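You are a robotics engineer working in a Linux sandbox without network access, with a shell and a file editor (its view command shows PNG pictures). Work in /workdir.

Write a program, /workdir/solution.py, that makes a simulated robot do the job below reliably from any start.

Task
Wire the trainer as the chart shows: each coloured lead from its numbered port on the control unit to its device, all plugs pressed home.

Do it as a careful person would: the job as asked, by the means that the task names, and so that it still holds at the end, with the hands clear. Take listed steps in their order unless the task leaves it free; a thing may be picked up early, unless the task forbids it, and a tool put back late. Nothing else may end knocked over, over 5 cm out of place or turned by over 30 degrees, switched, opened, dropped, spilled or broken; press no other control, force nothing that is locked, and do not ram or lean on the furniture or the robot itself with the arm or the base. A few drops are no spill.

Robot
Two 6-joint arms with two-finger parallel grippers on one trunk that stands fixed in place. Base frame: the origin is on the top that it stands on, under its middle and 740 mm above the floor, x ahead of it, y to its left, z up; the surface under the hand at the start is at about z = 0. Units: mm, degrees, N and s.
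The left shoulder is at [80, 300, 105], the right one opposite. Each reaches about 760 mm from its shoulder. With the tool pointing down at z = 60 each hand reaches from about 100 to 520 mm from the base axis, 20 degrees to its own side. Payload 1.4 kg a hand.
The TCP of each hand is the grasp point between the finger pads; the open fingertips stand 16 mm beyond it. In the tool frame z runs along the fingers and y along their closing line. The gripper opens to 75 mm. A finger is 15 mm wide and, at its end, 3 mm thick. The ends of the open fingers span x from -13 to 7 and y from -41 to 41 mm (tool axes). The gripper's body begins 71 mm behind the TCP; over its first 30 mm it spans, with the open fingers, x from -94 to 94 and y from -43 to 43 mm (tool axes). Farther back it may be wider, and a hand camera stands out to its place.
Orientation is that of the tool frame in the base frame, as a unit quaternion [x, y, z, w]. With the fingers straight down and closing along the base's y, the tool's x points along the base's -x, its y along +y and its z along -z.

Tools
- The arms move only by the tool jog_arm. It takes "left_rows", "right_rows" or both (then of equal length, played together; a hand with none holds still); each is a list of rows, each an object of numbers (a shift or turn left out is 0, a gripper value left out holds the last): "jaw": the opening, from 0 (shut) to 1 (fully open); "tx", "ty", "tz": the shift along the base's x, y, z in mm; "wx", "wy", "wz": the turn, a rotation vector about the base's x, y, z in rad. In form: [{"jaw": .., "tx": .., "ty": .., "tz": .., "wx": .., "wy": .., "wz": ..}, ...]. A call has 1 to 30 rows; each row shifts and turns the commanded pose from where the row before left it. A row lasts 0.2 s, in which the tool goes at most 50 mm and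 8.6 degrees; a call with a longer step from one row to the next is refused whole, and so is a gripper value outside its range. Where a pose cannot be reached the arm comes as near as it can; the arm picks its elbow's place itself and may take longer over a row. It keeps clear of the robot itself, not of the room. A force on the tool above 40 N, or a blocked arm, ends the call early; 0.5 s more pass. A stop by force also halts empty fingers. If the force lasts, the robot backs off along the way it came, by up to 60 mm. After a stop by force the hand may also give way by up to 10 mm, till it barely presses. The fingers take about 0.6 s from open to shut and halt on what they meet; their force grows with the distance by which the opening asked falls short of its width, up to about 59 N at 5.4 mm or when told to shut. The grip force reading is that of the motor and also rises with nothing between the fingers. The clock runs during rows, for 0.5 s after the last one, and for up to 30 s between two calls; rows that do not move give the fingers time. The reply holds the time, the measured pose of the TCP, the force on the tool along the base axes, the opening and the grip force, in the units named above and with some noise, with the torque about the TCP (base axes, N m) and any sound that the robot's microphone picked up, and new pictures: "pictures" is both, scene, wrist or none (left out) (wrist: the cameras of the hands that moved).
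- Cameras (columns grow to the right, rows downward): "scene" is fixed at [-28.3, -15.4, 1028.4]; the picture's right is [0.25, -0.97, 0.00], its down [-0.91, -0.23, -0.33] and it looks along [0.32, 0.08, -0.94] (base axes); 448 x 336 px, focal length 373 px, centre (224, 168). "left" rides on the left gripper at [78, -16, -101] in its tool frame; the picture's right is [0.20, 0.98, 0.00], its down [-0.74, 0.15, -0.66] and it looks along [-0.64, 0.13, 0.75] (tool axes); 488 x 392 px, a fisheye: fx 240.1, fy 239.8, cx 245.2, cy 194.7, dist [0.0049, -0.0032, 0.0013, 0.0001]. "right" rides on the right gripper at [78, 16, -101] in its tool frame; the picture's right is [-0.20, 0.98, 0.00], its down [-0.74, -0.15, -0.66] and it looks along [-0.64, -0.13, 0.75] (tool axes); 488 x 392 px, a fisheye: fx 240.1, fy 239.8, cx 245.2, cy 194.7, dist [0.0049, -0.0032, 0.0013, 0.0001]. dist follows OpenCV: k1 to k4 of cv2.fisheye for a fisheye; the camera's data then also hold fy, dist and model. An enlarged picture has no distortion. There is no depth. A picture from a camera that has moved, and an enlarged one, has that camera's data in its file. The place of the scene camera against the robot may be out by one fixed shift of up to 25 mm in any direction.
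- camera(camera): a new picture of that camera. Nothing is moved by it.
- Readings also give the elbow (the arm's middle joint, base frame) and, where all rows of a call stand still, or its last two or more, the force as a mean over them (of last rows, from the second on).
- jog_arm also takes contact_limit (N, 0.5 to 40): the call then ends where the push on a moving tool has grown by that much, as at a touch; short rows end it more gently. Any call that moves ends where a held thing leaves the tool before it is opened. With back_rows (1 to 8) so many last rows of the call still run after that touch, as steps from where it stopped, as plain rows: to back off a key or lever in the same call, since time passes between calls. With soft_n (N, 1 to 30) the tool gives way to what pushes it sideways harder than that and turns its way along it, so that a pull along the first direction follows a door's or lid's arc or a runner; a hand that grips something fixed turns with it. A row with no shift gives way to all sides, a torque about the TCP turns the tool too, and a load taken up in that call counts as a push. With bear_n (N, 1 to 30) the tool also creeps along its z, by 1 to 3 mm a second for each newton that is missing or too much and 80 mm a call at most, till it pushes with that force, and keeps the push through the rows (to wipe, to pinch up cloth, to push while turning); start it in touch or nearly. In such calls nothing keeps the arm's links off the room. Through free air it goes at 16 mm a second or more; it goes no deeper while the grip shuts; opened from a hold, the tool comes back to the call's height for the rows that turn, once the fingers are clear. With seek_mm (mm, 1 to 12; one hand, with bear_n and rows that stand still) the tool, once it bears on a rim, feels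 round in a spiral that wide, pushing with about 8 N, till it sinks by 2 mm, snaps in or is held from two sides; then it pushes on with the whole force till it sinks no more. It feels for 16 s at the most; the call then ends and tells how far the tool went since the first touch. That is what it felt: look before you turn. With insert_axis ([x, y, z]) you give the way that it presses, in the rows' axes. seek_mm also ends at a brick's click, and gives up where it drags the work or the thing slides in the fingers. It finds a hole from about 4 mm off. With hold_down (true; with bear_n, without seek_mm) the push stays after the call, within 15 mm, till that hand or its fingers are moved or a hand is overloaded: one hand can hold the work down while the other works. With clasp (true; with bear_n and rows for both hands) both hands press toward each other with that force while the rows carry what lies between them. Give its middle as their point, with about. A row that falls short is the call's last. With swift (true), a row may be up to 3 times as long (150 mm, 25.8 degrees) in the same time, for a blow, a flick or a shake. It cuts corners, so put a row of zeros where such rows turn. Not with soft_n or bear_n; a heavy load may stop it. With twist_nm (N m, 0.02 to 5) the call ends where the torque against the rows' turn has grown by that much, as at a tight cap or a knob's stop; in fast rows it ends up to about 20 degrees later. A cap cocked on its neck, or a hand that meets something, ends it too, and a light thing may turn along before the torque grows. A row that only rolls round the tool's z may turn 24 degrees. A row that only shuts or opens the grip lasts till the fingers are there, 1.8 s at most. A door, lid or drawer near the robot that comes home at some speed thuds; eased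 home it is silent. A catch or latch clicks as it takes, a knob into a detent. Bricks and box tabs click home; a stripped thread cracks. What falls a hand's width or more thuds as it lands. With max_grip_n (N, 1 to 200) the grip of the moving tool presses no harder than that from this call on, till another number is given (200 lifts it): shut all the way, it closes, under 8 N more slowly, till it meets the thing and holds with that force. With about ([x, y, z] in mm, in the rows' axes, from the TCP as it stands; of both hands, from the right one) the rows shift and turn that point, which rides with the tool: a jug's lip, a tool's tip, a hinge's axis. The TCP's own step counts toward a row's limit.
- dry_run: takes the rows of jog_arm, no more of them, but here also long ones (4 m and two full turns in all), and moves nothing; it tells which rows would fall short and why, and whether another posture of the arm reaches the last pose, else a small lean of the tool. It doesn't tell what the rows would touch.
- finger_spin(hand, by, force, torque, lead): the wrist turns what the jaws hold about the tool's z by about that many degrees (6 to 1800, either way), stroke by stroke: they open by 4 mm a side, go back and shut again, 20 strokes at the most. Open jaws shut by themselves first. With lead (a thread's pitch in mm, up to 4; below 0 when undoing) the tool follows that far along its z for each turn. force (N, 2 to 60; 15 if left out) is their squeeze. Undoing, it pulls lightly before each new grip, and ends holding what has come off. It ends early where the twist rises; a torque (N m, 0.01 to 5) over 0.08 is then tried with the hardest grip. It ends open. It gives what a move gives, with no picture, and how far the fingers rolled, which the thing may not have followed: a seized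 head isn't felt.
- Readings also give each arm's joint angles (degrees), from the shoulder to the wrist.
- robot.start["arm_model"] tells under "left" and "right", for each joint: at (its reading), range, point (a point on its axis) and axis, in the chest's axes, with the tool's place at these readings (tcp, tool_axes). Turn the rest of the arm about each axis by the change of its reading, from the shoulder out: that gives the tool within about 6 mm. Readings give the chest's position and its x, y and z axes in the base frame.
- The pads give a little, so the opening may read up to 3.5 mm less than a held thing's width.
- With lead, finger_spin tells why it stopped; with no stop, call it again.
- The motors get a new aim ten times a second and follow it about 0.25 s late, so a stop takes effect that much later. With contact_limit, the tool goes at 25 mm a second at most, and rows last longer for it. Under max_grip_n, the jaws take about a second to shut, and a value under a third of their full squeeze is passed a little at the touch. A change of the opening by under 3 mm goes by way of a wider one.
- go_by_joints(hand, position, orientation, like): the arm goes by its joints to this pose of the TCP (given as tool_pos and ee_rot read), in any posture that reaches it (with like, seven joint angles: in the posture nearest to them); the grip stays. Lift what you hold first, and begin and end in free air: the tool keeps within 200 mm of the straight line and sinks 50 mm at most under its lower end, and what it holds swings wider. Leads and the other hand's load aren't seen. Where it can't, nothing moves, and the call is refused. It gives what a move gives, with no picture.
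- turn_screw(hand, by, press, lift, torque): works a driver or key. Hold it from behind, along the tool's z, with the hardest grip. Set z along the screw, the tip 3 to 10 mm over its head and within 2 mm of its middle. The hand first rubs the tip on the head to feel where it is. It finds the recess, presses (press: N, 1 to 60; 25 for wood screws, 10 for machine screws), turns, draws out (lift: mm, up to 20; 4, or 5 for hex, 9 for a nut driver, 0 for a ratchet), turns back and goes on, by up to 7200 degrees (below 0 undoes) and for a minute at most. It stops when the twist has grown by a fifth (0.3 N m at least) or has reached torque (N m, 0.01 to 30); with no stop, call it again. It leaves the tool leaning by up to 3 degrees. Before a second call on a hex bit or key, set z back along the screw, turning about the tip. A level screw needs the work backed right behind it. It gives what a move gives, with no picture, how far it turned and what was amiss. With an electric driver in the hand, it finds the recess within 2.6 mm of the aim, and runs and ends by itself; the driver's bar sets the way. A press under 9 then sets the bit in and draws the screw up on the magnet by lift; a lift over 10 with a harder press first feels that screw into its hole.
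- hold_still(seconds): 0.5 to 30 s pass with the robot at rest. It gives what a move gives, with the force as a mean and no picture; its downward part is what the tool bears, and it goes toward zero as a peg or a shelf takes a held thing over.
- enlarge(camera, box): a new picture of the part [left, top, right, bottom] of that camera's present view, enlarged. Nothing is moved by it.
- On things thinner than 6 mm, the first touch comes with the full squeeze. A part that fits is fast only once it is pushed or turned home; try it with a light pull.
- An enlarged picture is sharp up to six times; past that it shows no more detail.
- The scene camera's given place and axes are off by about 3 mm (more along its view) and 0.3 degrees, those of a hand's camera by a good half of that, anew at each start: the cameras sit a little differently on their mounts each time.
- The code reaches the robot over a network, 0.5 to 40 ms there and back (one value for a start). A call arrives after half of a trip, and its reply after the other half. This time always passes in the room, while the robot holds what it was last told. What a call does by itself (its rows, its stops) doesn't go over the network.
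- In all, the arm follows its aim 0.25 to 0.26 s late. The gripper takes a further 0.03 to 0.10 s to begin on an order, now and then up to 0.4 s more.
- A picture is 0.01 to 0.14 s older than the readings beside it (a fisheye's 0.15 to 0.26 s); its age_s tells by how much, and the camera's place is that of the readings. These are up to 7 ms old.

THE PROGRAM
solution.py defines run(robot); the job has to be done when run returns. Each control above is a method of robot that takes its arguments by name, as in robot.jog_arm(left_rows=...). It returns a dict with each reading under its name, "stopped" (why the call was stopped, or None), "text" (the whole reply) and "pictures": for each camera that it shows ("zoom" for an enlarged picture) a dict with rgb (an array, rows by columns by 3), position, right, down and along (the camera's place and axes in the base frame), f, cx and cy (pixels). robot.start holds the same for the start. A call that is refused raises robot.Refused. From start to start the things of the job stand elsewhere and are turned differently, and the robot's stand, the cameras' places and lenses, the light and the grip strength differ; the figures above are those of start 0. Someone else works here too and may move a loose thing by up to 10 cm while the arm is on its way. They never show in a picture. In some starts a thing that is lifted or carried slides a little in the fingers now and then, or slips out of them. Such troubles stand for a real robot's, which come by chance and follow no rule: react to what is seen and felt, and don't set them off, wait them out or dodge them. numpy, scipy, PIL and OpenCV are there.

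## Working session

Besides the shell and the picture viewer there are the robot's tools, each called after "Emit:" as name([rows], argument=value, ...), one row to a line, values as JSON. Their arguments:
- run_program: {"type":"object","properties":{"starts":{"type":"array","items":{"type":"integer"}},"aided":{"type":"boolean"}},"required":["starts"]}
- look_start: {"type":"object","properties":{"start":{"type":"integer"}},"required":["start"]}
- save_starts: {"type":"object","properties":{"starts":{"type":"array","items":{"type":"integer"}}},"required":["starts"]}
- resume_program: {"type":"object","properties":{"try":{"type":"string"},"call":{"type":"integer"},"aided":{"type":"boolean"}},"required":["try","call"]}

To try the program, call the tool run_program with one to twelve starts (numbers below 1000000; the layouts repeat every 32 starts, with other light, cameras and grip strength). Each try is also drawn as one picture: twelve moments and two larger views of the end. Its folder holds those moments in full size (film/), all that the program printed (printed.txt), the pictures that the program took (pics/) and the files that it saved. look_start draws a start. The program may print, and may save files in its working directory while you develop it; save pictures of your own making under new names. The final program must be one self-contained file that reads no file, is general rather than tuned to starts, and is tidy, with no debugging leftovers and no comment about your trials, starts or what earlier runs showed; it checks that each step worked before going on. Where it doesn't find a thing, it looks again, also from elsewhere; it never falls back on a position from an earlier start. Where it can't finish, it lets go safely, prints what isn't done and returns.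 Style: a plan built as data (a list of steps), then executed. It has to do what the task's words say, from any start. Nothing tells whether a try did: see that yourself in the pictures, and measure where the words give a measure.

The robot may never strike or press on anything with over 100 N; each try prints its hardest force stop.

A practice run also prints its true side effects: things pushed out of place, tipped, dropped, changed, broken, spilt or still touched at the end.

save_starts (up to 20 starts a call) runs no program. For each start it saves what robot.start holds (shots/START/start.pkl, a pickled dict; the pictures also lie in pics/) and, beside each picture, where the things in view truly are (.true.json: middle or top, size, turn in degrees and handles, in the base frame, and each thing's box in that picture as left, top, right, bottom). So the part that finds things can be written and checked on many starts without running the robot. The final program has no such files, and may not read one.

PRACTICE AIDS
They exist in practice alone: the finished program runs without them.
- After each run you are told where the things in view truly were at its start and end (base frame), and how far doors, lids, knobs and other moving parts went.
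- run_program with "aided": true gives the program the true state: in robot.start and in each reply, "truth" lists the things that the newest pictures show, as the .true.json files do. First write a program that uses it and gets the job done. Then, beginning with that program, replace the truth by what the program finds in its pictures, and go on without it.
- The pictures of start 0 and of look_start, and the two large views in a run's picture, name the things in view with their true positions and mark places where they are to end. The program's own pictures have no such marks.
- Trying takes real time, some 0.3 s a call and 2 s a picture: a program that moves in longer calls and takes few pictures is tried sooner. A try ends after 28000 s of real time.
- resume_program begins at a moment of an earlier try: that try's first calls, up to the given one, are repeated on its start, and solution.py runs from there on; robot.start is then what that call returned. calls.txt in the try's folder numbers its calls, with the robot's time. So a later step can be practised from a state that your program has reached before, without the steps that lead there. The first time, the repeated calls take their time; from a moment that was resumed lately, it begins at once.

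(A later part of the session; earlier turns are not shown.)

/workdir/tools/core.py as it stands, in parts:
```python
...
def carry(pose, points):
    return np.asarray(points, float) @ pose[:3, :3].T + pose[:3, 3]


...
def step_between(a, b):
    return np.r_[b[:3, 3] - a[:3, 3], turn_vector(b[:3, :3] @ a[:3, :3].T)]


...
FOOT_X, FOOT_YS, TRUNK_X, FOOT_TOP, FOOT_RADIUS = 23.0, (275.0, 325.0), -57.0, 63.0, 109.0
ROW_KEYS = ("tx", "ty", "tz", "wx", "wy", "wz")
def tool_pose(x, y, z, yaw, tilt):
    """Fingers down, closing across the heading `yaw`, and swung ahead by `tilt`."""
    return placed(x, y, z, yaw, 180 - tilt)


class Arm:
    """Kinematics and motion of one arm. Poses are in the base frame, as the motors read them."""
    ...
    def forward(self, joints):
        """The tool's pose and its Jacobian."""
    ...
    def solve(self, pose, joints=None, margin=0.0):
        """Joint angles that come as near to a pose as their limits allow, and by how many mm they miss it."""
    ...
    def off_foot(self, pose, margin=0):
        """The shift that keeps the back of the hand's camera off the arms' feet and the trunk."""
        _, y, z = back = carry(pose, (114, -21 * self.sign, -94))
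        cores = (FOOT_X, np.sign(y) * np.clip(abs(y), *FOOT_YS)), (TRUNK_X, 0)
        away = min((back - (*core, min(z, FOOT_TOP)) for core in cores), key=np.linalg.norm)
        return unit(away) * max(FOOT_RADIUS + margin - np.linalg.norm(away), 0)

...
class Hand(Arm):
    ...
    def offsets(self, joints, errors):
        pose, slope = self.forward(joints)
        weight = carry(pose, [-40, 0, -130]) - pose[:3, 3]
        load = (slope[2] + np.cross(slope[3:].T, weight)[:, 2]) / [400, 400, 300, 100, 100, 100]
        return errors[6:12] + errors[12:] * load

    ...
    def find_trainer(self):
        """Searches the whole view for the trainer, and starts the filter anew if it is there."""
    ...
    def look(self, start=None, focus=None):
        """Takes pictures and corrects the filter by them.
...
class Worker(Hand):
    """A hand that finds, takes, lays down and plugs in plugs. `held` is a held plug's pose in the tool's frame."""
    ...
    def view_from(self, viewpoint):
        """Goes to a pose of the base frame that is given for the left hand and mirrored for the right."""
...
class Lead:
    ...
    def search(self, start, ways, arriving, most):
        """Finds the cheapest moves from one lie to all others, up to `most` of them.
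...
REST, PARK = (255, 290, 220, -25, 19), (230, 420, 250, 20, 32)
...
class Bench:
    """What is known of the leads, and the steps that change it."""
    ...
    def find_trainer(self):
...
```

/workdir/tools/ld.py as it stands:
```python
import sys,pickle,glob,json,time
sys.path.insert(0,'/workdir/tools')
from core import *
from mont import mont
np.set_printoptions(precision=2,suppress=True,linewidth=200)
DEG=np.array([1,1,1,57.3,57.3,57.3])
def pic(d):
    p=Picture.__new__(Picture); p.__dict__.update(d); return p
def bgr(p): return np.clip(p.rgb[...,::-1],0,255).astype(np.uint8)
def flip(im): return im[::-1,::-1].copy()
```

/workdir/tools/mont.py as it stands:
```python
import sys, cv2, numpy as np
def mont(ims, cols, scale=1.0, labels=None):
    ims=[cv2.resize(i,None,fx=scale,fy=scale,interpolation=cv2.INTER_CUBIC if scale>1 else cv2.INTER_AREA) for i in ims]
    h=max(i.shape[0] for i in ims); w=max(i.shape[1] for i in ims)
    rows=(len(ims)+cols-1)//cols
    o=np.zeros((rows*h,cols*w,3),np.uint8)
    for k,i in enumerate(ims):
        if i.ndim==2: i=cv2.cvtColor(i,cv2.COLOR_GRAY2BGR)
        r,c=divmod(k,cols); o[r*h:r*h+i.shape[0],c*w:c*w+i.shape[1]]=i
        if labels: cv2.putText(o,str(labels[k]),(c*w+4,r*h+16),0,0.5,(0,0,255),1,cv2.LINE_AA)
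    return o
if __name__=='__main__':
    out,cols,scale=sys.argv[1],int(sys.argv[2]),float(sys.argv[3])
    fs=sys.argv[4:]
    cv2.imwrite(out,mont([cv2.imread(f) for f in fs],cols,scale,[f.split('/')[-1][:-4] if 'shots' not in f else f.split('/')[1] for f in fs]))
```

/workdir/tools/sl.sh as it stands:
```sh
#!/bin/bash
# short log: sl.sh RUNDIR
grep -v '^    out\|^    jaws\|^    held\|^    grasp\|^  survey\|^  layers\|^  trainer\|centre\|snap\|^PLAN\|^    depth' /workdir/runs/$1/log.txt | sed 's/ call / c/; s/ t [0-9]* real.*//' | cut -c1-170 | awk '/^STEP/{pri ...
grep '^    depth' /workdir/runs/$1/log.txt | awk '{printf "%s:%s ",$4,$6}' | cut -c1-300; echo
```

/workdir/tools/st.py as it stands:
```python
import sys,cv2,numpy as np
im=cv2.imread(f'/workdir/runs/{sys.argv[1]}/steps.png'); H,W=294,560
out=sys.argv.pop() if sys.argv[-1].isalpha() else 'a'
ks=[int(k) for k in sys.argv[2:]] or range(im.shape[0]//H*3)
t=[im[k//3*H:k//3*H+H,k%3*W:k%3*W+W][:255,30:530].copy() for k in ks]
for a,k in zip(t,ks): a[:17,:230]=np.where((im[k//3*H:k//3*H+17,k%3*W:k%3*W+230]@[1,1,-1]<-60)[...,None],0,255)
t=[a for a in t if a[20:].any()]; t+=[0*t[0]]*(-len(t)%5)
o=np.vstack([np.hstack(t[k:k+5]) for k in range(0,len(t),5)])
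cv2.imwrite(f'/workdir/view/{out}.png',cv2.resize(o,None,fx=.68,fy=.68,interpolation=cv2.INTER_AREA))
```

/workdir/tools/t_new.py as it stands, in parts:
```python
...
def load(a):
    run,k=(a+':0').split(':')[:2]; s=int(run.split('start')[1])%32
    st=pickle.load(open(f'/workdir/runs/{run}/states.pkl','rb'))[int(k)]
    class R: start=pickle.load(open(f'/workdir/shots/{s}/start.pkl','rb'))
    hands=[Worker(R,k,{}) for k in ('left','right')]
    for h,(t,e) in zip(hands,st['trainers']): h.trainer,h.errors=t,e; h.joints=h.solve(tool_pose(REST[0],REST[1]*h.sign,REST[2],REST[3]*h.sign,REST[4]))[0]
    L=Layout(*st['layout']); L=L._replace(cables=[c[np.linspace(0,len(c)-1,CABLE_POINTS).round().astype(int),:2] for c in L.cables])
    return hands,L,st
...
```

```bash
cd /workdir/tools; cat t_new.py; free -m; nproc; cat > /tmp/mem.py <<'E'
import sys,resource,runpy,time
sys.argv=['t_new.py']+sys.argv[1:]
sys.path.insert(0,'.')
t=time.time()
runpy.run_path('t_new.py',run_name='__main__')
print('maxrss MB',resource.getrusage(resource.RUSAGE_SELF).ru_maxrss/1024,time.time()-t)
E
OMP_NUM_THREADS=1 python3 /tmp/mem.py 041_start37:0 2>&1 | tail -n 4; OMP_NUM_THREADS=1 python3 /tmp/mem.py 041_start37:0 041_start37:1 2>&1 | tail -n 4
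```

```text
from ld import *
import core
COL=[(40,40,220),(0,190,230),(220,90,30),(50,160,40)]
def show(plan): return ' '.join(f"{p.hand.side[0].upper()}:{ENDS[p.end][0][0]}"+(ENDS[p.end][1][:2] if p.action=='plug in' else f"{'lr'[p.end%2]}({p.target[0]:.0f},{p.target[1]:.0f})")+('' if p.hold==WORK_HOLD else str(tuple(p.hold))) for p in plan)
def draw(places,cables,label):
    im=np.full((106,210,3),235,np.uint8)
    f=lambda p:(int((105-p[1]/4)*16),int((2-p[0]/4)*16))
    for k,c in enumerate(cables):
        for a,b in zip(c,c[1:]): cv2.line(im,f(a),f(b),COL[k],1,cv2.LINE_AA,4)
        for e in (2*k,2*k+1): cv2.circle(im,f(places[e]),44,COL[k],-1,cv2.LINE_AA,4)
    cv2.putText(im,label,(1,103),0,.36,(0,0,0),1,cv2.LINE_AA); im[:,-1]=0; im[-1]=0
    return im
def load(a):
    run,k=(a+':0').split(':')[:2]; s=int(run.split('start')[1])%32
    st=pickle.load(open(f'/workdir/runs/{run}/states.pkl','rb'))[int(k)]
    class R: start=pickle.load(open(f'/workdir/shots/{s}/start.pkl','rb'))
    hands=[Worker(R,k,{}) for k in ('left','right')]
    for h,(t,e) in zip(hands,st['trainers']): h.trainer,h.errors=t,e; h.joints=h.solve(tool_pose(REST[0],REST[1]*h.sign,REST[2],REST[3]*h.sign,REST[4]))[0]
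    L=Layout(*st['layout']); L=L._replace(cables=[c[np.linspace(0,len(c)-1,CABLE_POINTS).round().astype(int),:2] for c in L.cables])
    return hands,L,st
def one(a):
    hands,L,st=load(a)
    t0=time.time(); P=Planner(hands,L,st['setbacks'],st['detours'] if isinstance(st['detours'],list) else [],st.get('busy')); t=time.time()
    parent={}; g=P.grow; n=[0]
    def grow(d,k):
        n[0]+=1
        for c in g(d,k): parent[id(c)]=(d,c); yield c
    P.grow=grow
    D=P.plan(); chain=[D]
    while id(chain[0]) in parent: chain.insert(0,parent[id(chain[0])][0])
    ims=[draw(np.vstack([l.plugs[i] for l,i in zip(P.leads,d.lies)]),[l.cables[i] for l,i in zip(P.leads,d.lies)],
              (f'{len(d.steps)} paid {d.paid:.1f} sc {d.score:.1f}' if d.steps else a+' '+' '.join(f'{CHART[a][0][0]}<{CHART[c][0][0]}' for a,c in np.argwhere(L.under)))) for d in chain[:-1]]
    ims=(ims+[0*ims[0]]*9)[:9]
    return f"{a} n{len(D.steps)} c{D.paid:.1f} t{t-t0:.0f}+{time.time()-t:.0f} g{n[0]} {show(D.steps)}",np.hstack(ims)
if __name__=='__main__':
    import multiprocessing as mp
    ims=[]
    for r,im in mp.Pool(2).imap(one,sys.argv[1:]): print(r,flush=True); ims.append(im)
    cv2.imwrite('/workdir/view/a.png',np.vstack(ims))
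               total        used        free      shared  buff/cache   available
Mem:            3984         371        3451          13         424        3613
Swap:              0           0           0
2
041_start37:0 n23 c33.8 t4+7 g183 R:gr(-80,-280) R:yl(-105,-120) R:yr(-130,-200) R:yl(-205,20) R:yr(-230,-80) R:gr(-130,-320) R:gl(-180,-240) R:br(-130,0) L:bl(-155,100) R:br(-155,-100) R:b3 R:bVA R:rr(-155,-40) R:r1 R:rMO R:yl(-130,100) R:y2 L:yBE R:gl(-80,-100) R:gr(-180,-240) R:gl(-180,40) R:g4 L:gCO
maxrss MB 98.6875 11.689653396606445
041_start37:0 n23 c33.8 t5+6 g183 R:gr(-80,-280) R:yl(-105,-120) R:yr(-130,-200) R:yl(-205,20) R:yr(-230,-80) R:gr(-130,-320) R:gl(-180,-240) R:br(-130,0) L:bl(-155,100) R:br(-155,-100) R:b3 R:bVA R:rr(-155,-40) R:r1 R:rMO R:yl(-130,100) R:y2 L:yBE R:gl(-80,-100) R:gr(-180,-240) R:gl(-180,40) R:g4 L:gCO
041_start37:1 n22 c28.4 t5+5 g150 R:yl(-105,-120) R:yr(-130,-200) R:yl(-205,20) R:yr(-230,-60) R:gr(-130,-320) R:gl(-180,-240) R:br(-130,0) L:bl(-155,100) R:br(-155,-100) R:b3 R:bVA R:rr(-155,-40) R:r1 R:rMO R:yl(-130,100) R:y2 L:yBE R:gl(-80,-100) R:gr(-180,-240) R:gl(-180,40) R:g4 L:gCO
maxrss MB 99.3828125 10.944544315338135
```

```bash
cd /workdir; bash tools/sl.sh 041_start56 | grep -v cost | cut -c1-260 | head -n 120
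```

```text
 | 1 L:rl(-105,260,0)(-42, 35, pc42
 | 2 R:yr(-80,-380,0) c88 p55 | 3 R:yl(-130,-300,0) c133 p78
   SHORT 153 hed as far as the arm can: row 6 (row 6: the arm would meet the robot's body; short by 4.0 mm and 0.0 degrees) [226.1, 420.8, 246.1] [266.5, -309.4, 113.1]
  TROUBLE 160 the right arm was stopped: out of reach
 | 4 R:yl(-130,-300,0) c179 p99
   SHORT 199 ed as far as the arm can: row 1 (row 1: the arm would meet the robot's body; short by 10.0 mm and 0.0 degrees) [225.6, 419.5, 246.7] [269.8, -307.8, 108.9]
  TROUBLE 206 the right arm was stopped: out of reach
 | 5 R:yl(-105,-300,0)(-42, 35, pc224
   SHORT 241 ed as far as the arm can: row 6 (row 6: the arm would meet the robot's body; short by 17.0 mm and 0.0 degrees) [226.2, 420.4, 246.5] [261.8, -307.9, 119.5]
  TROUBLE 248 the right arm was stopped: out of reach
 | 6 R:yl(-130,-280,0) c267 p137
 | 7 L:gr(-80,-40,0) c313 p160
    BESIDE 319
 | 8 L:gl(-180,40,0) c357 p183 | 9 R:gr(-230,-180,0) c402 p204
 | 10 L:br(-80,100,0) c446 p225 | 11 L:bl(-80,180,0) c490 p247 | 12 R:br(-80,-100,0) c531 p267 | 13 L:b3 c581 p294 | 14 R:bVA c642 p326
 | 15 L:rr(-130,-20,0) c697 p354 | 16 L:r1 c741 p376 | 17 R:rMO c797 p406
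 | 18 R:yl(-80,-100,0) c853 p434 | 19 R:yr(-105,-180,0) c899 p457 | 20 R:yl(-155,100,0) c943 p479 | 21 R:y2 c990 p502
    BESIDE 996
 | 22 L:yBE c1051 p535
 | 23 R:g4 c1107 p564
 | 24 R:gl(-80,120,0) c1175 p600 | 25 L:gCO c1218 p622
END calls 1286 t 1704.7 pics 661 real 2817
BEAM:10.2 COLOUR:10.3 1:10.4 2:10.3 3:10.0 4:10.4 MOTOR:10.5 VALVE:9.9 
```

```bash
cd /workdir; sed -n '/^STEP 3 /,/^STEP 7 /p' runs/041_start56/log.txt | cut -c1-230 | grep -v '^    out' ; grep trainer runs/041_start56/log.txt; python3 tools/st.py 041_start56 2 3 4 5 6 7
```

```text
STEP 3 R:yl(-130,-300,0) call 133 pic 78 t 151 real 294
    grasp 139 pic 82 (-76.1,-193.7,21.5|-160)
    jaws 143 0 13.8 (-75.6,-193.4,21.8|-160)
    held 148 tip [ -63.9 -188.8   37.5] ypr [20.7  1.1 -0.4] in hand [-2.4  0.1 18.8] 0.5 sh 0.92 w 13.8 F448/0.84
   SHORT 153 hed as far as the arm can: row 6 (row 6: the arm would meet the robot's body; short by 4.0 mm and 0.0 degrees) [226.1, 420.8, 246.1] [266.5, -309.4, 113.1]
    jaws 158 28.0 27.7 (-70.8,-194.0,24.3|-160)
  TROUBLE 160 the right arm was stopped: out of reach
  survey 179 rl(-105.7,259.6,6.8|4) rr(-127.8,77.4,7.5|-31) yl(-59.2,-190.9,7.0|19) yr(-75.8,-375.3,6.7|-27) gl(-42.1,207.4,7.3|-26) gr(-128.3,42.7,8.0|-66) bl(-95.1,309.6,6.8|29) br(-61.4,241.9,6.6|15) | in 
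  layers r<b:-1 r<g:1 b<g:0
  cost 28.4
PLAN R:yl(-130,-300,0) L:gr(-80,-40,0) L:gl(-180,40,0) R:gr(-230,-180,0) L:br(-80,100,0) L:bl(-80,180,0) R:br(-80,-100,0) L:b3 R:bVA L:rr(-155,-20,0) L:r1 R:rMO R:g4 L:gCO R:yl(-80,-100,0) R:yr(-205,-180,0) R:yl(-205,100,0) R:y2 L
STEP 4 R:yl(-130,-300,0) call 179 pic 99 t 203 real 506
    grasp 185 pic 103 (-71.8,-195.2,21.4|-161)
    jaws 188 0 13.8 (-70.1,-196.6,22.1|-161)
    held 193 tip [ -56.6 -194.5   38.6] ypr [17.8  0.4 -0.4] in hand [-1.6  0.1 18.6] 0.0 sh 0.87 w 13.8 F389/0.87
   SHORT 199 ed as far as the arm can: row 1 (row 1: the arm would meet the robot's body; short by 10.0 mm and 0.0 degrees) [225.6, 419.5, 246.7] [269.8, -307.8, 108.9]
    jaws 204 28.0 27.8 (-71.4,-194.1,22.9|-161)
  TROUBLE 206 the right arm was stopped: out of reach
  survey 224 rl(-105.7,259.6,6.8|4) rr(-127.8,77.4,7.5|-31) yl(-60.7,-189.4,6.6|19) yr(-75.8,-375.3,6.7|-27) gl(-42.1,207.4,7.3|-26) gr(-128.3,42.7,8.0|-66) bl(-95.1,309.6,6.8|29) br(-61.4,241.9,6.6|15) | in 
  layers r<b:-1 r<g:1 b<g:0
  cost 28.1
PLAN R:yl(-105,-300,0)(-42, 35, 0) L:gr(-80,-40,0) L:gl(-180,40,0) R:gr(-230,-180,0) L:br(-80,100,0) L:bl(-80,180,0) R:br(-80,-100,0) L:b3 R:bVA L:rr(-155,-20,0) L:r1 R:rMO R:g4 L:gCO R:yl(-80,-100,0) R:yr(-205,-180,0) R:yl(-205,1
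STEP 5 R:yl(-105,-300,0)(-42, 35, 0) call 224 pic 119 t 269 real 608
    grasp 230 pic 123 (-106.2,-205.6,16.9|-160)
    jaws 235 0 2.2 (-100.5,-204.1,17.5|-160)
   SHORT 241 ed as far as the arm can: row 6 (row 6: the arm would meet the robot's body; short by 17.0 mm and 0.0 degrees) [226.2, 420.4, 246.5] [261.8, -307.9, 119.5]
    jaws 246 28.0 28.1 (-90.4,-199.4,23.0|-161)
  TROUBLE 248 the right arm was stopped: out of reach
  survey 267 rl(-105.7,259.6,6.8|4) rr(-127.8,77.4,7.5|-31) yl(-46.3,-185.3,6.8|17) yr(-74.5,-369.8,6.5|-27) gl(-42.1,207.4,7.3|-26) gr(-128.3,42.7,8.0|-66) bl(-95.1,309.6,6.8|29) br(-61.4,241.9,6.6|15) | in 
  layers r<b:-1 r<g:1 b<g:0
  cost 30.0
PLAN R:yl(-130,-280,0) L:gr(-80,-40,0) L:gl(-180,40,0) R:gr(-230,-180,0) L:br(-80,100,0) L:bl(-80,180,0) R:br(-80,-100,0) L:b3 R:bVA L:rr(-155,-20,0) L:r1 R:rMO R:g4 L:gCO R:yl(-80,-100,0) R:yr(-205,-180,0) R:yl(-205,100,0) R:y2 L
STEP 6 R:yl(-130,-280,0) call 267 pic 137 t 339 real 715
    grasp 273 pic 141 (-59.1,-189.3,21.6|-163)
    jaws 277 0 13.8 (-59.4,-188.8,20.7|-163)
    held 282 tip [ -47.8 -185.9   34.2] ypr [16.8  1.2  0.1] in hand [-3.9  0.2 17.9] 0.0 sh 0.88 w 13.8 F378/0.84
    jaws 293 28.0 27.7 (-143.9,-280.4,20.3|180)
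  survey 313 rl(-105.7,259.6,6.8|4) rr(-127.8,77.4,7.5|-31) yl(-129.6,-280.6,6.7|1) yr(-107.0,-366.4,7.0|5) gl(-42.1,207.4,7.3|-26) gr(-128.3,42.7,8.0|-66) bl(-95.1,309.6,6.8|29) br(-61.4,241.9,6.6|15) | in 
  layers r<b:-1 r<g:1 b<g:0
  cost 26.0
PLAN L:gr(-80,-40,0) L:gl(-180,40,0) R:gr(-230,-180,0) L:br(-80,100,0) L:bl(-80,180,0) R:br(-80,-100,0) L:b3 R:bVA L:rr(-155,-20,0) L:r1 R:rMO R:g4 L:gCO R:yl(-80,-100,0) R:yr(-205,-180,0) R:yl(-205,100,0) R:y2 L:yBE
STEP 7 L:gr(-80,-40,0) call 313 pic 160 t 412 real 815
  trainer 9 left True (447.4,-11.6,0.0|2) F592/0.90
  trainer 19 right True (459.8,7.6,0.0|-1) F501/0.82
```

```bash
cd /workdir; ls tools; cat tools/build.py; grep -l "meet the robot" runs/*/log.txt | tr '\n' ' '; grep -h "meet the robot" runs/0[34]*/log.txt | cut -c1-20,60-220
```

```text
__pycache__
ba0.py
ba1.py
build.py
cam.py
core.py
dev.py
dev_scene.py
hd.py
held.pkl
hf.pkl
kin.py
lay.py
ld.py
mont.py
pm.py
rec.py
sl.sh
st.py
t_all.py
t_b.py
t_det.py
t_dq.py
t_drag.py
t_draw.py
t_dry.py
t_f.py
t_h.py
t_hf.py
t_hf2.py
t_hv.py
t_lock.py
t_mate.py
t_miss.py
t_new.py
t_p.py
t_plan.py
t_pose.py
t_r.py
t_re.py
t_reach.py
t_reach2.py
t_scene.py
t_side.py
t_tail.py
t_trace.py
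t_trace2.py
x.py
x_common.py
x_dry.py
x_fing.py
import glob,sys
src=''.join(open(f).read() for f in sorted(glob.glob('/workdir/src/*.py')))
open('/workdir/tools/core.py','w').write(src)
if sys.argv[1:]==['tools/dev.py']: src=src.replace('                lower, upper, sign =','                _top(self,picture,x,y,a,b,tint_a,tint_b)\n                lower, upper, sign =')
if len(sys.argv)>1: open('/workdir/solution.py','w').write(src+(open(sys.argv[1]).read() if sys.argv[1]!='final' else ''))
runs/029_start3/log.txt runs/037_start0/log.txt runs/038_start4/log.txt runs/039_start12/log.txt runs/039_start4/log.txt runs/041_start56/log.txt    SHORT 972  as farm would meet the robot's body; short by 13.0 mm and 4.0 degrees) [211.5, 210.9, 111.8] [226.0, -422.4, 241.7]
   SHORT 1069 d as farm would meet the robot's body; short by 6.0 mm and 0.0 degrees) [223.9, 415.4, 248.6] [150.5, -11.4, 62.5]
   SHORT 153 ed as fm would meet the robot's body; short by 12.0 mm and 0.0 degrees) [164.5, 28.2, 72.6] [227.0, -418.6, 244.1]
   SHORT 109 hed as rm would meet the robot's body; short by 8.0 mm and 0.0 degrees) [216.1, 215.1, 33.4] [225.9, -420.7, 246.9]
   SHORT 156 hed as rm would meet the robot's body; short by 8.0 mm and 0.0 degrees) [217.8, 215.8, 36.0] [226.8, -418.2, 247.4]
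   SHORT 385 hed as rm would meet the robot's body; short by 8.0 mm and 0.0 degrees) [215.5, 215.9, 35.5] [226.5, -419.2, 245.3]
   SHORT 153 hed as rm would meet the robot's body; short by 4.0 mm and 0.0 degrees) [226.1, 420.8, 246.1] [266.5, -309.4, 113.1]
   SHORT 199 ed as fm would meet the robot's body; short by 10.0 mm and 0.0 degrees) [225.6, 419.5, 246.7] [269.8, -307.8, 108.9]
   SHORT 241 ed as fm would meet the robot's body; short by 17.0 mm and 0.0 degrees) [226.2, 420.4, 246.5] [261.8, -307.9, 119.5]
```

View /workdir/view/a.png

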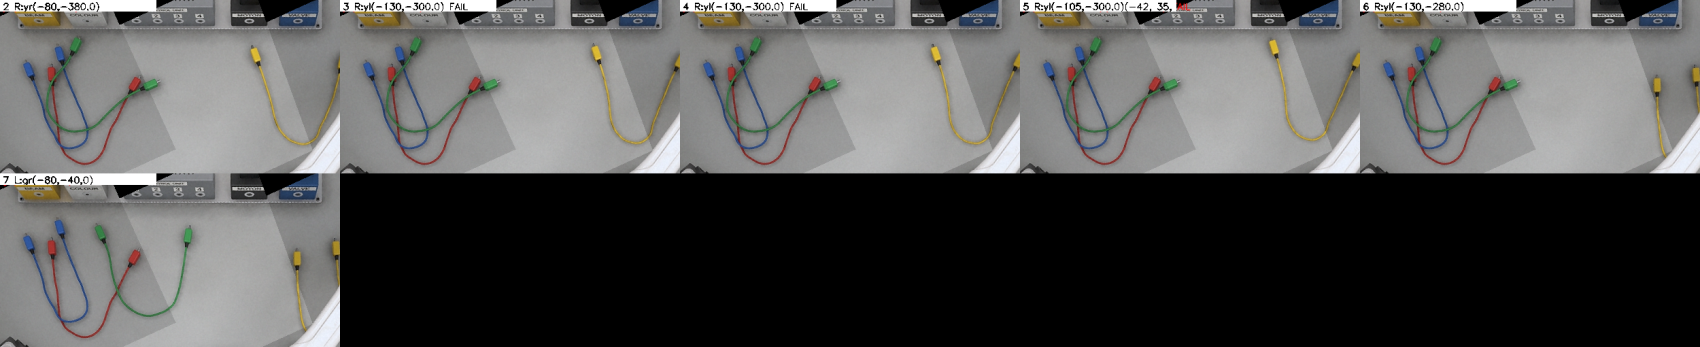

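```bash
cd /workdir; cat tools/x_dry.py; echo ----; cat tools/t_dry.py | head -n 50; ls runs/040*; head -c 1200 runs/040*/printed.txt
```

```text
import pickle,re
def run(robot):
    h=Arm(robot,'left'); out=[]
    now=h.forward(h.aim)[0]
    for z in (15,45,90,165):
        for yaw in (-40,0,40):
            for y in range(-120,481,30):
                a=tool_pose(300,y,z,yaw,35)
                rows=[dict(zip(ROW_KEYS,step_between(now,a).tolist()))]+[{'tx':-6.0}]*27
                r=robot.dry_run(left_rows=rows); out.append((y,z,yaw,r['text']))
    pickle.dump(out,open('dry.pkl','wb')); print(out[30][3][:600])
----
from ld import *
import re
D=pickle.load(open('/workdir/runs/040_start4/dry.pkl','rb'))
class R: start=pickle.load(open('/workdir/shots/4/start.pkl','rb'))
h=Worker(R,'left',{})
print(next(t for *_,t in D if 'body' in t)[:300])
T={}
for y,z,yaw,t in D:
    m=re.search(r'row (\d+): ([^;]*);',t)
    T[y,z,yaw]=(300-6*(int(m.group(1))-1),m.group(2)) if m else (0,'')
print(collections.Counter(v[1] for v in T.values()))
def model(y,z,yaw):
    for x in range(300,137,-6):
        if h.off_foot(tool_pose(x,y,z,yaw,35)).any(): return x
    return 0
if __name__=='__main__':
  print('       ',' '.join(f'{y:4d}' for y in range(-120,481,30)))
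  for z in (15,45,90,165):
    for yaw in (-40,0,40):
        print(f'{z:3d} {yaw:3d}',' '.join(f"{T[y,z,yaw][0] or '':>3}{'b' if 'body' in T[y,z,yaw][1] else ' ' if not T[y,z,yaw][1] else '?'}" for y in range(-120,481,30)))
        if yaw==0: print('  model',' '.join(f"{model(y,z,yaw) or '':>3} " for y in range(-120,481,30)))
calls.txt
dry.pkl
film
film.png
pics
printed.txt
solution.py
every row is in reach
```

```bash
cd /workdir/tools; python3 t_dry.py; cd ..; cat > tools/x_dry.py <<'E'
import pickle,re
def run(robot):
    h=Arm(robot,'left'); out=[]
    now=h.forward(h.aim)[0]
    for z in (60,80,100,120,140,165):
        for yaw in (-20,0,20):
            for y in range(230,391,16):
                a=tool_pose(330,y,z,yaw,35)
                rows=[dict(zip(ROW_KEYS,step_between(now,a).tolist()))]+[{'tx':-6.0}]*27
                r=robot.dry_run(left_rows=rows); out.append((y,z,yaw,r['text']))
    pickle.dump(out,open('dry.pkl','wb')); print('ok')
E
python3 tools/build.py tools/x_dry.py
```

```text
left hand would fall short: row 25, 26, 27, 28 (row 25: the arm would meet the robot's body; short by 6.0 mm and 0.0 degrees; no clear posture reaches the last pose from here; it does with the tool turned by [0.0, 14.0, -6.0] degrees about the base axes)
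Counter({"the arm would meet the robot's body": 92, '': 89, 'joint 4 at its end (1 is at the shoulder)': 35, 'joint 6 at its end (1 is at the shoulder)': 32, 'joint 4, 6 at its end (1 is at the shoulder)': 4})
        -120  -90  -60  -30    0   30   60   90  120  150  180  210  240  270  300  330  360  390  420  450  480
 15 -40 156b 168b 168b 156b                     210b 228b 228b 234b 234b 216b 228b 216b 168b 168b 156b 156? 162?
 15   0                174b 192b 192b 174b                138b 234b 246b 240b 252b 252b 240b 240b 234b          
  model           162  186  192  198  192  174                 234  258  276  276  276  276  270  246  198      
 15  40 300? 222? 210? 204? 198? 186? 180? 174? 162? 156? 156b 168b 168b 180b 192b 204b 198b 210b 210b 198b 204b
 45 -40      150b 156b                               198b 228b 246b 246b 228b 180b 192b 180b 150b 144? 156? 162?
 45   0                     174b 174b 156b                     156b 162b 258b 264b 264b 258b 150b               
  model           162  186  192  198  192  174                 234  258  276  276  276  276  270  246  198      
 45  40 300? 294? 210? 204? 198? 186? 180? 174? 162? 156? 144? 150b 180b 192b 186b 180b 210b 228b 228b 204b 162b
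 90 -40                                                   228b 240b 246b 222b 174b 174b 168b 138? 144? 156? 162?
 90   0                     150b 150b                               144b 246b 264b 264b 252b                    
  model           150  174  186  186  180  162                 222  252  264  270  270  270  258  240           
 90  40 300? 300? 300? 216? 198? 186? 180? 174? 162? 156? 144? 138? 168b 174b 168b 144b 198b 216b 222b 204b     
165 -40                                                                       168? 186? 198? 204? 216? 228? 240?
165   0 180?                                                   138? 138? 138?      138? 144? 138?               
  model                                                                                                         
165  40 300? 300? 300? 300? 300? 300? 300? 258? 240? 228? 216? 204? 198? 186? 168?                              
```

Emit:
run_program(starts=[4], aided=true)

```text
start 4: the program ran to its end; ended at 4 s after 198 calls; force stops 0; side effects: none; picture: runs/042_start4/film.png
truly, at the start (base frame, mm): red patch lead middle [287.0, 88.0, 3.0]; red plug middle [401.0, 139.0, 8.0], turned -84.0 degrees; red plug middle [409.0, 59.0, 8.0], turned -84.0 degrees; yellow patch lead middle [265.0, -207.0, 4.0]; yellow plug middle [382.0, -248.0, 8.0], turned -128.0 degrees; yellow plug middle [333.0, -311.0, 8.0], turned -128.0 degrees; blue patch lead middle [182.0, 138.0, 4.0]; blue plug middle [302.0, 170.0, 8.0], turned -93.0 degrees; blue plug middle [299.0, 92.0, 8.0], turned -96.0 degrees; green patch lead middle [216.0, -133.0, 4.0]; green plug middle [304.0, -45.0, 8.0], turned -64.0 degrees; green plug middle [339.0, -116.0, 8.0], turned -64.0 degrees; yellow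 block middle [405.0, -515.0, 13.0], turned -69.0 degrees; red block middle [305.0, -525.0, 13.0], turned -99.0 degrees; wiring chart middle [632.0, -5.0, 188.0], turned -90.0 degrees; upper arm link middle [392.0, -677.0, 162.0], turned to 0.0 degrees (shut 0.0, open 90.0)
truly, at the end (base frame, mm): red patch lead middle [287.0, 88.0, 3.0]; red plug middle [401.0, 139.0, 8.0], turned -84.0 degrees; red plug middle [409.0, 59.0, 8.0], turned -84.0 degrees; yellow patch lead middle [265.0, -207.0, 4.0]; yellow plug middle [382.0, -248.0, 8.0], turned -128.0 degrees; yellow plug middle [333.0, -311.0, 8.0], turned -128.0 degrees; blue patch lead middle [182.0, 138.0, 4.0]; blue plug middle [302.0, 170.0, 8.0], turned -93.0 degrees; blue plug middle [299.0, 92.0, 8.0], turned -96.0 degrees; green patch lead middle [216.0, -133.0, 4.0]; green plug middle [304.0, -45.0, 8.0], turned -64.0 degrees; green plug middle [339.0, -116.0, 8.0], turned -64.0 degrees; yellow block middle [405.0, -515.0, 13.0], turned -69.0 degrees; red block middle [305.0, -525.0, 13.0], turned -99.0 degrees; wiring chart middle [632.0, -5.0, 188.0], turned -90.0 degrees; upper arm link middle [392.0, -677.0, 162.0], turned to 0.0 degrees (shut 0.0, open 90.0)
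truly, parts that move: upper arm link turns from 0 (shut) to 90 (open) degrees: 0 at the start, 0 to 0 on the way, 0 at the end
ok
```

```bash
cd /workdir/tools; cat > t_dry2.py <<'E'
from ld import *
import re
D=pickle.load(open('/workdir/runs/042_start4/dry.pkl','rb'))
class R: start=pickle.load(open('/workdir/shots/4/start.pkl','rb'))
h=Worker(R,'left',{})
T={}
for y,z,yaw,t in D:
    m=re.search(r'row (\d+): ([^;]*);',t)
    T[y,z,yaw]=(330-6*(int(m.group(1))-1),m.group(2)) if m else (0,'')
def model(y,z,yaw):
    for x in range(330,167,-6):
        if h.off_foot(tool_pose(x,y,z,yaw,35)).any(): return x
    return 0
Y=range(230,391,16)
print('       ',' '.join(f'{y:4d}' for y in Y))
for z in (60,80,100,120,140,165):
    for yaw in (-20,0,20):
        print(f'{z:3d} {yaw:3d}',' '.join(f"{T[y,z,yaw][0] or '':>3}{'b' if 'body' in T[y,z,yaw][1] else ' ' if not T[y,z,yaw][1] else '?'}" for y in Y),'|',' '.join(f"{model(y,z,yaw) or '':>3}" for y in Y))
E
python3 t_dry2.py
```

```text
         230  246  262  278  294  310  326  342  358  374  390
 60 -20 258b 264b 270b 270b 270b 264b 246b 210b 174b 174b 168b | 276 276 276 276 276 276 270 264 252 240 216
 60   0      216b 252b 264b 270b 270b 270b 264b 264b 252b 228b | 252 264 270 276 276 276 276 276 276 270 264
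 60  20 174b 174b 174b 174b 210b 234b 246b 258b 258b 258b 252b |     198 222 234 246 252 258 258 258 258 258
 80 -20 258b 264b 264b 264b 264b 258b 240b 204b 168b 168b      | 270 270 270 270 270 270 264 258 252 234 210
 80   0           240b 258b 270b 270b 270b 264b 258b 246b 216b | 252 258 264 270 270 270 270 270 270 270 264
 80  20      168b 168b      192b 222b 240b 252b 258b 258b 252b |     186 216 234 246 252 252 258 258 258 258
100 -20 246b 252b 258b 252b 252b 240b 216b                     | 264 264 264 264 264 264 258 252 240 222 186
100   0           216b 246b 258b 258b 258b 252b 246b 228b      | 240 252 258 264 264 264 264 264 264 258 252
100  20                          204b 222b 240b 246b 246b 240b |         204 222 234 240 246 246 246 246 246
120 -20 216b 234b 234b 234b 228b 216b                          | 252 252 252 252 252 246 246 234 222 192    
120   0                198b 234b 240b 240b 228b 216b           | 222 234 246 252 252 252 252 252 252 246 240
120  20                               198b 216b 228b 228b 216b |         168 204 216 228 234 234 234 234 234
140 -20           210b 210b 186b                               | 228 228 228 228 228 228 222 210            
140   0                     180b 216b 210b                     |     204 222 228 228 228 228 228 228 222 216
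140  20                                    186b 198b 198b      |                 186 204 210 216 216 216 216
165 -20                                              168? 168? |                                            
165   0                                                        |                                            
165  20 168?                                                   |                                            
```

```bash
cd /workdir; grep -h centre runs/041_start*/log.txt | tr '\n' ';' | cut -c1-1400; echo; python3 - <<'E'
import pickle,numpy as np
np.set_printoptions(precision=1,suppress=True,linewidth=200)
for s in (0,4,24,12,5,30):
    st=pickle.load(open(f'/workdir/shots/{s}/start.pkl','rb'))
    print(s,st['chest position'],np.array(st['arm_model']['right']['point'])[:2].ravel(), np.array(st['arm_model']['right']['point'])[3])
E
grep -n "" runs/041_start56/calls.txt | sed -n '150,156p'; ls runs/041_start56/film; cat runs/041_start56/pics/000_right.json
```

```text
  centre 4 left True [  80.6  -18.1 -103.5];  centre 14 right True [  77.7   16.8 -101.3];  centre 4 left True [  77.4  -16.  -102.5];  centre 14 right True [  77.9   15.3 -104.1];  centre 4 left True [  77.2  -14.8 -100.4];  centre 14 right True [ 76.3  16.  -98.3];  centre 4 left True [  78.5  -18.7 -100.7];  centre 14 right True [  78.1   17.5 -102.7];  centre 4 left True [ 78.7 -16.  -99.9];  centre 14 right True [ 77.9  14.2 -99.1];  centre 4 left True [ 75.3 -16.  -99.7];  centre 14 right True [  79.    15.4 -101. ];  centre 4 left True [ 77.1 -16.9 -98.9];  centre 14 right True [  77.6   15.6 -101.3];  centre 4 left True [  78.4  -15.7 -101.5];  centre 14 right True [ 78.4  16.7 -99.7];  centre 4 left True [ 77.2 -15.8 -99.4];  centre 14 right True [ 77.6  13.7 -98.3];  centre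 4 left True [  76.   -16.  -100.6];  centre 14 right True [ 79.1  14.6 -99.7];  centre 4 left True [ 77.1 -14.3 -98.5];  centre 14 right True [  79.6   16.9 -105.1];  centre 4 left True [  76.5  -16.7 -100.4];  centre 14 right True [  77.1   15.4 -102. ];

0 [-0.1, -0.0, 105.2] [  60.  -300.   -40.9   80.  -299.8    0. ] [ 195.  -298.9  237.7]
4 [-0.1, -0.2, 105.0] [  60.  -300.   -40.9   80.  -299.8    0. ] [ 195.2 -298.8  237.6]
24 [-0.1, -0.0, 104.9] [  60.  -300.   -40.9   80.  -299.8    0. ] [ 195.5 -299.   237.4]
12 [0.1, 0.1, 105.1] [  60.  -300.   -40.9   80.  -299.8    0. ] [ 195.6 -299.   237.4]
5 [-0.0, 0.1, 104.9] [  60.  -300.   -40.9   80.  -299.8    0. ] [ 195.2 -298.8  237.6]
30 [0.0, 0.0, 104.9] [  60.  -300.   -40.9   80.  -299.8    0. ] [ 195.5 -298.7  237.4]
150:150 170.6 s jog_arm
151:151 172.8 s jog_arm
152:152 174.8 s jog_arm
153:153 176.6 s jog_arm
154:154 180.6 s jog_arm
155:155 183.8 s jog_arm
156:156 185.2 s jog_arm
00_0s.png
01_59s.png
02_106s.png
03_166s.png
04_267s.png
05_424s.png
06_586s.png
07_760s.png
08_937s.png
09_1155s.png
10_1423s.png
11_1706s.png
{"position": [323.2, -279.2, 223.8], "right": [0.2065, 0.9784, 0.0069], "down": [0.751, -0.163, 0.6398], "along": [0.6271, -0.1269, -0.7684], "f": 240.1, "cx": 245.2, "cy": 194.7, "fy": 239.8, "dist": [0.0049, -0.0032, 0.0013, 0.0001], "model": "fisheye", "age_s": 0.206}
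```

```bash
cd /workdir; cat > tools/x_dry.py <<'E'
import re
def run(robot):
    np.set_printoptions(precision=0,suppress=True,linewidth=200)
    b=Bench(robot); b.find_trainer()
    for h in b.hands:
        for v in [(300,300,120,0,30),(330,280,70,0,35),REST]:
            h.view_from(v); h.look()
        now=h.forward(h.aim)[0]; s=''
        for z in (30,80,120):
            a=tool_pose(310,300*h.sign,z,0,35)
            rows=[dict(zip(ROW_KEYS,step_between(now,a).tolist()))]+[{'tx':-3.0}]*29
            t=robot.dry_run(**{h.side+'_rows':rows})['text']
            m=re.search(r'row (\d+): ([^;]*);',t)
            x=310-3*(int(m.group(1))-1) if m else 223
            pose=tool_pose(x,300*h.sign,z,0,35); j=h.solve(pose)[0]; true=h.forward(j+h.offsets(j,h.errors))[0]
            def dist(p):
                bk=carry(p,(114,-21*h.sign,-94)); return np.hypot(bk[0]-FOOT_X,max(bk[2]-FOOT_TOP,0))
            s+=f' | z{z} x{x} read {dist(pose):.0f} true {dist(true):.0f} {true[:3,3]-pose[:3,3]}'
        print(h.side[0],s)
E
python3 tools/build.py tools/x_dry.py
```

```text
(no output)
```

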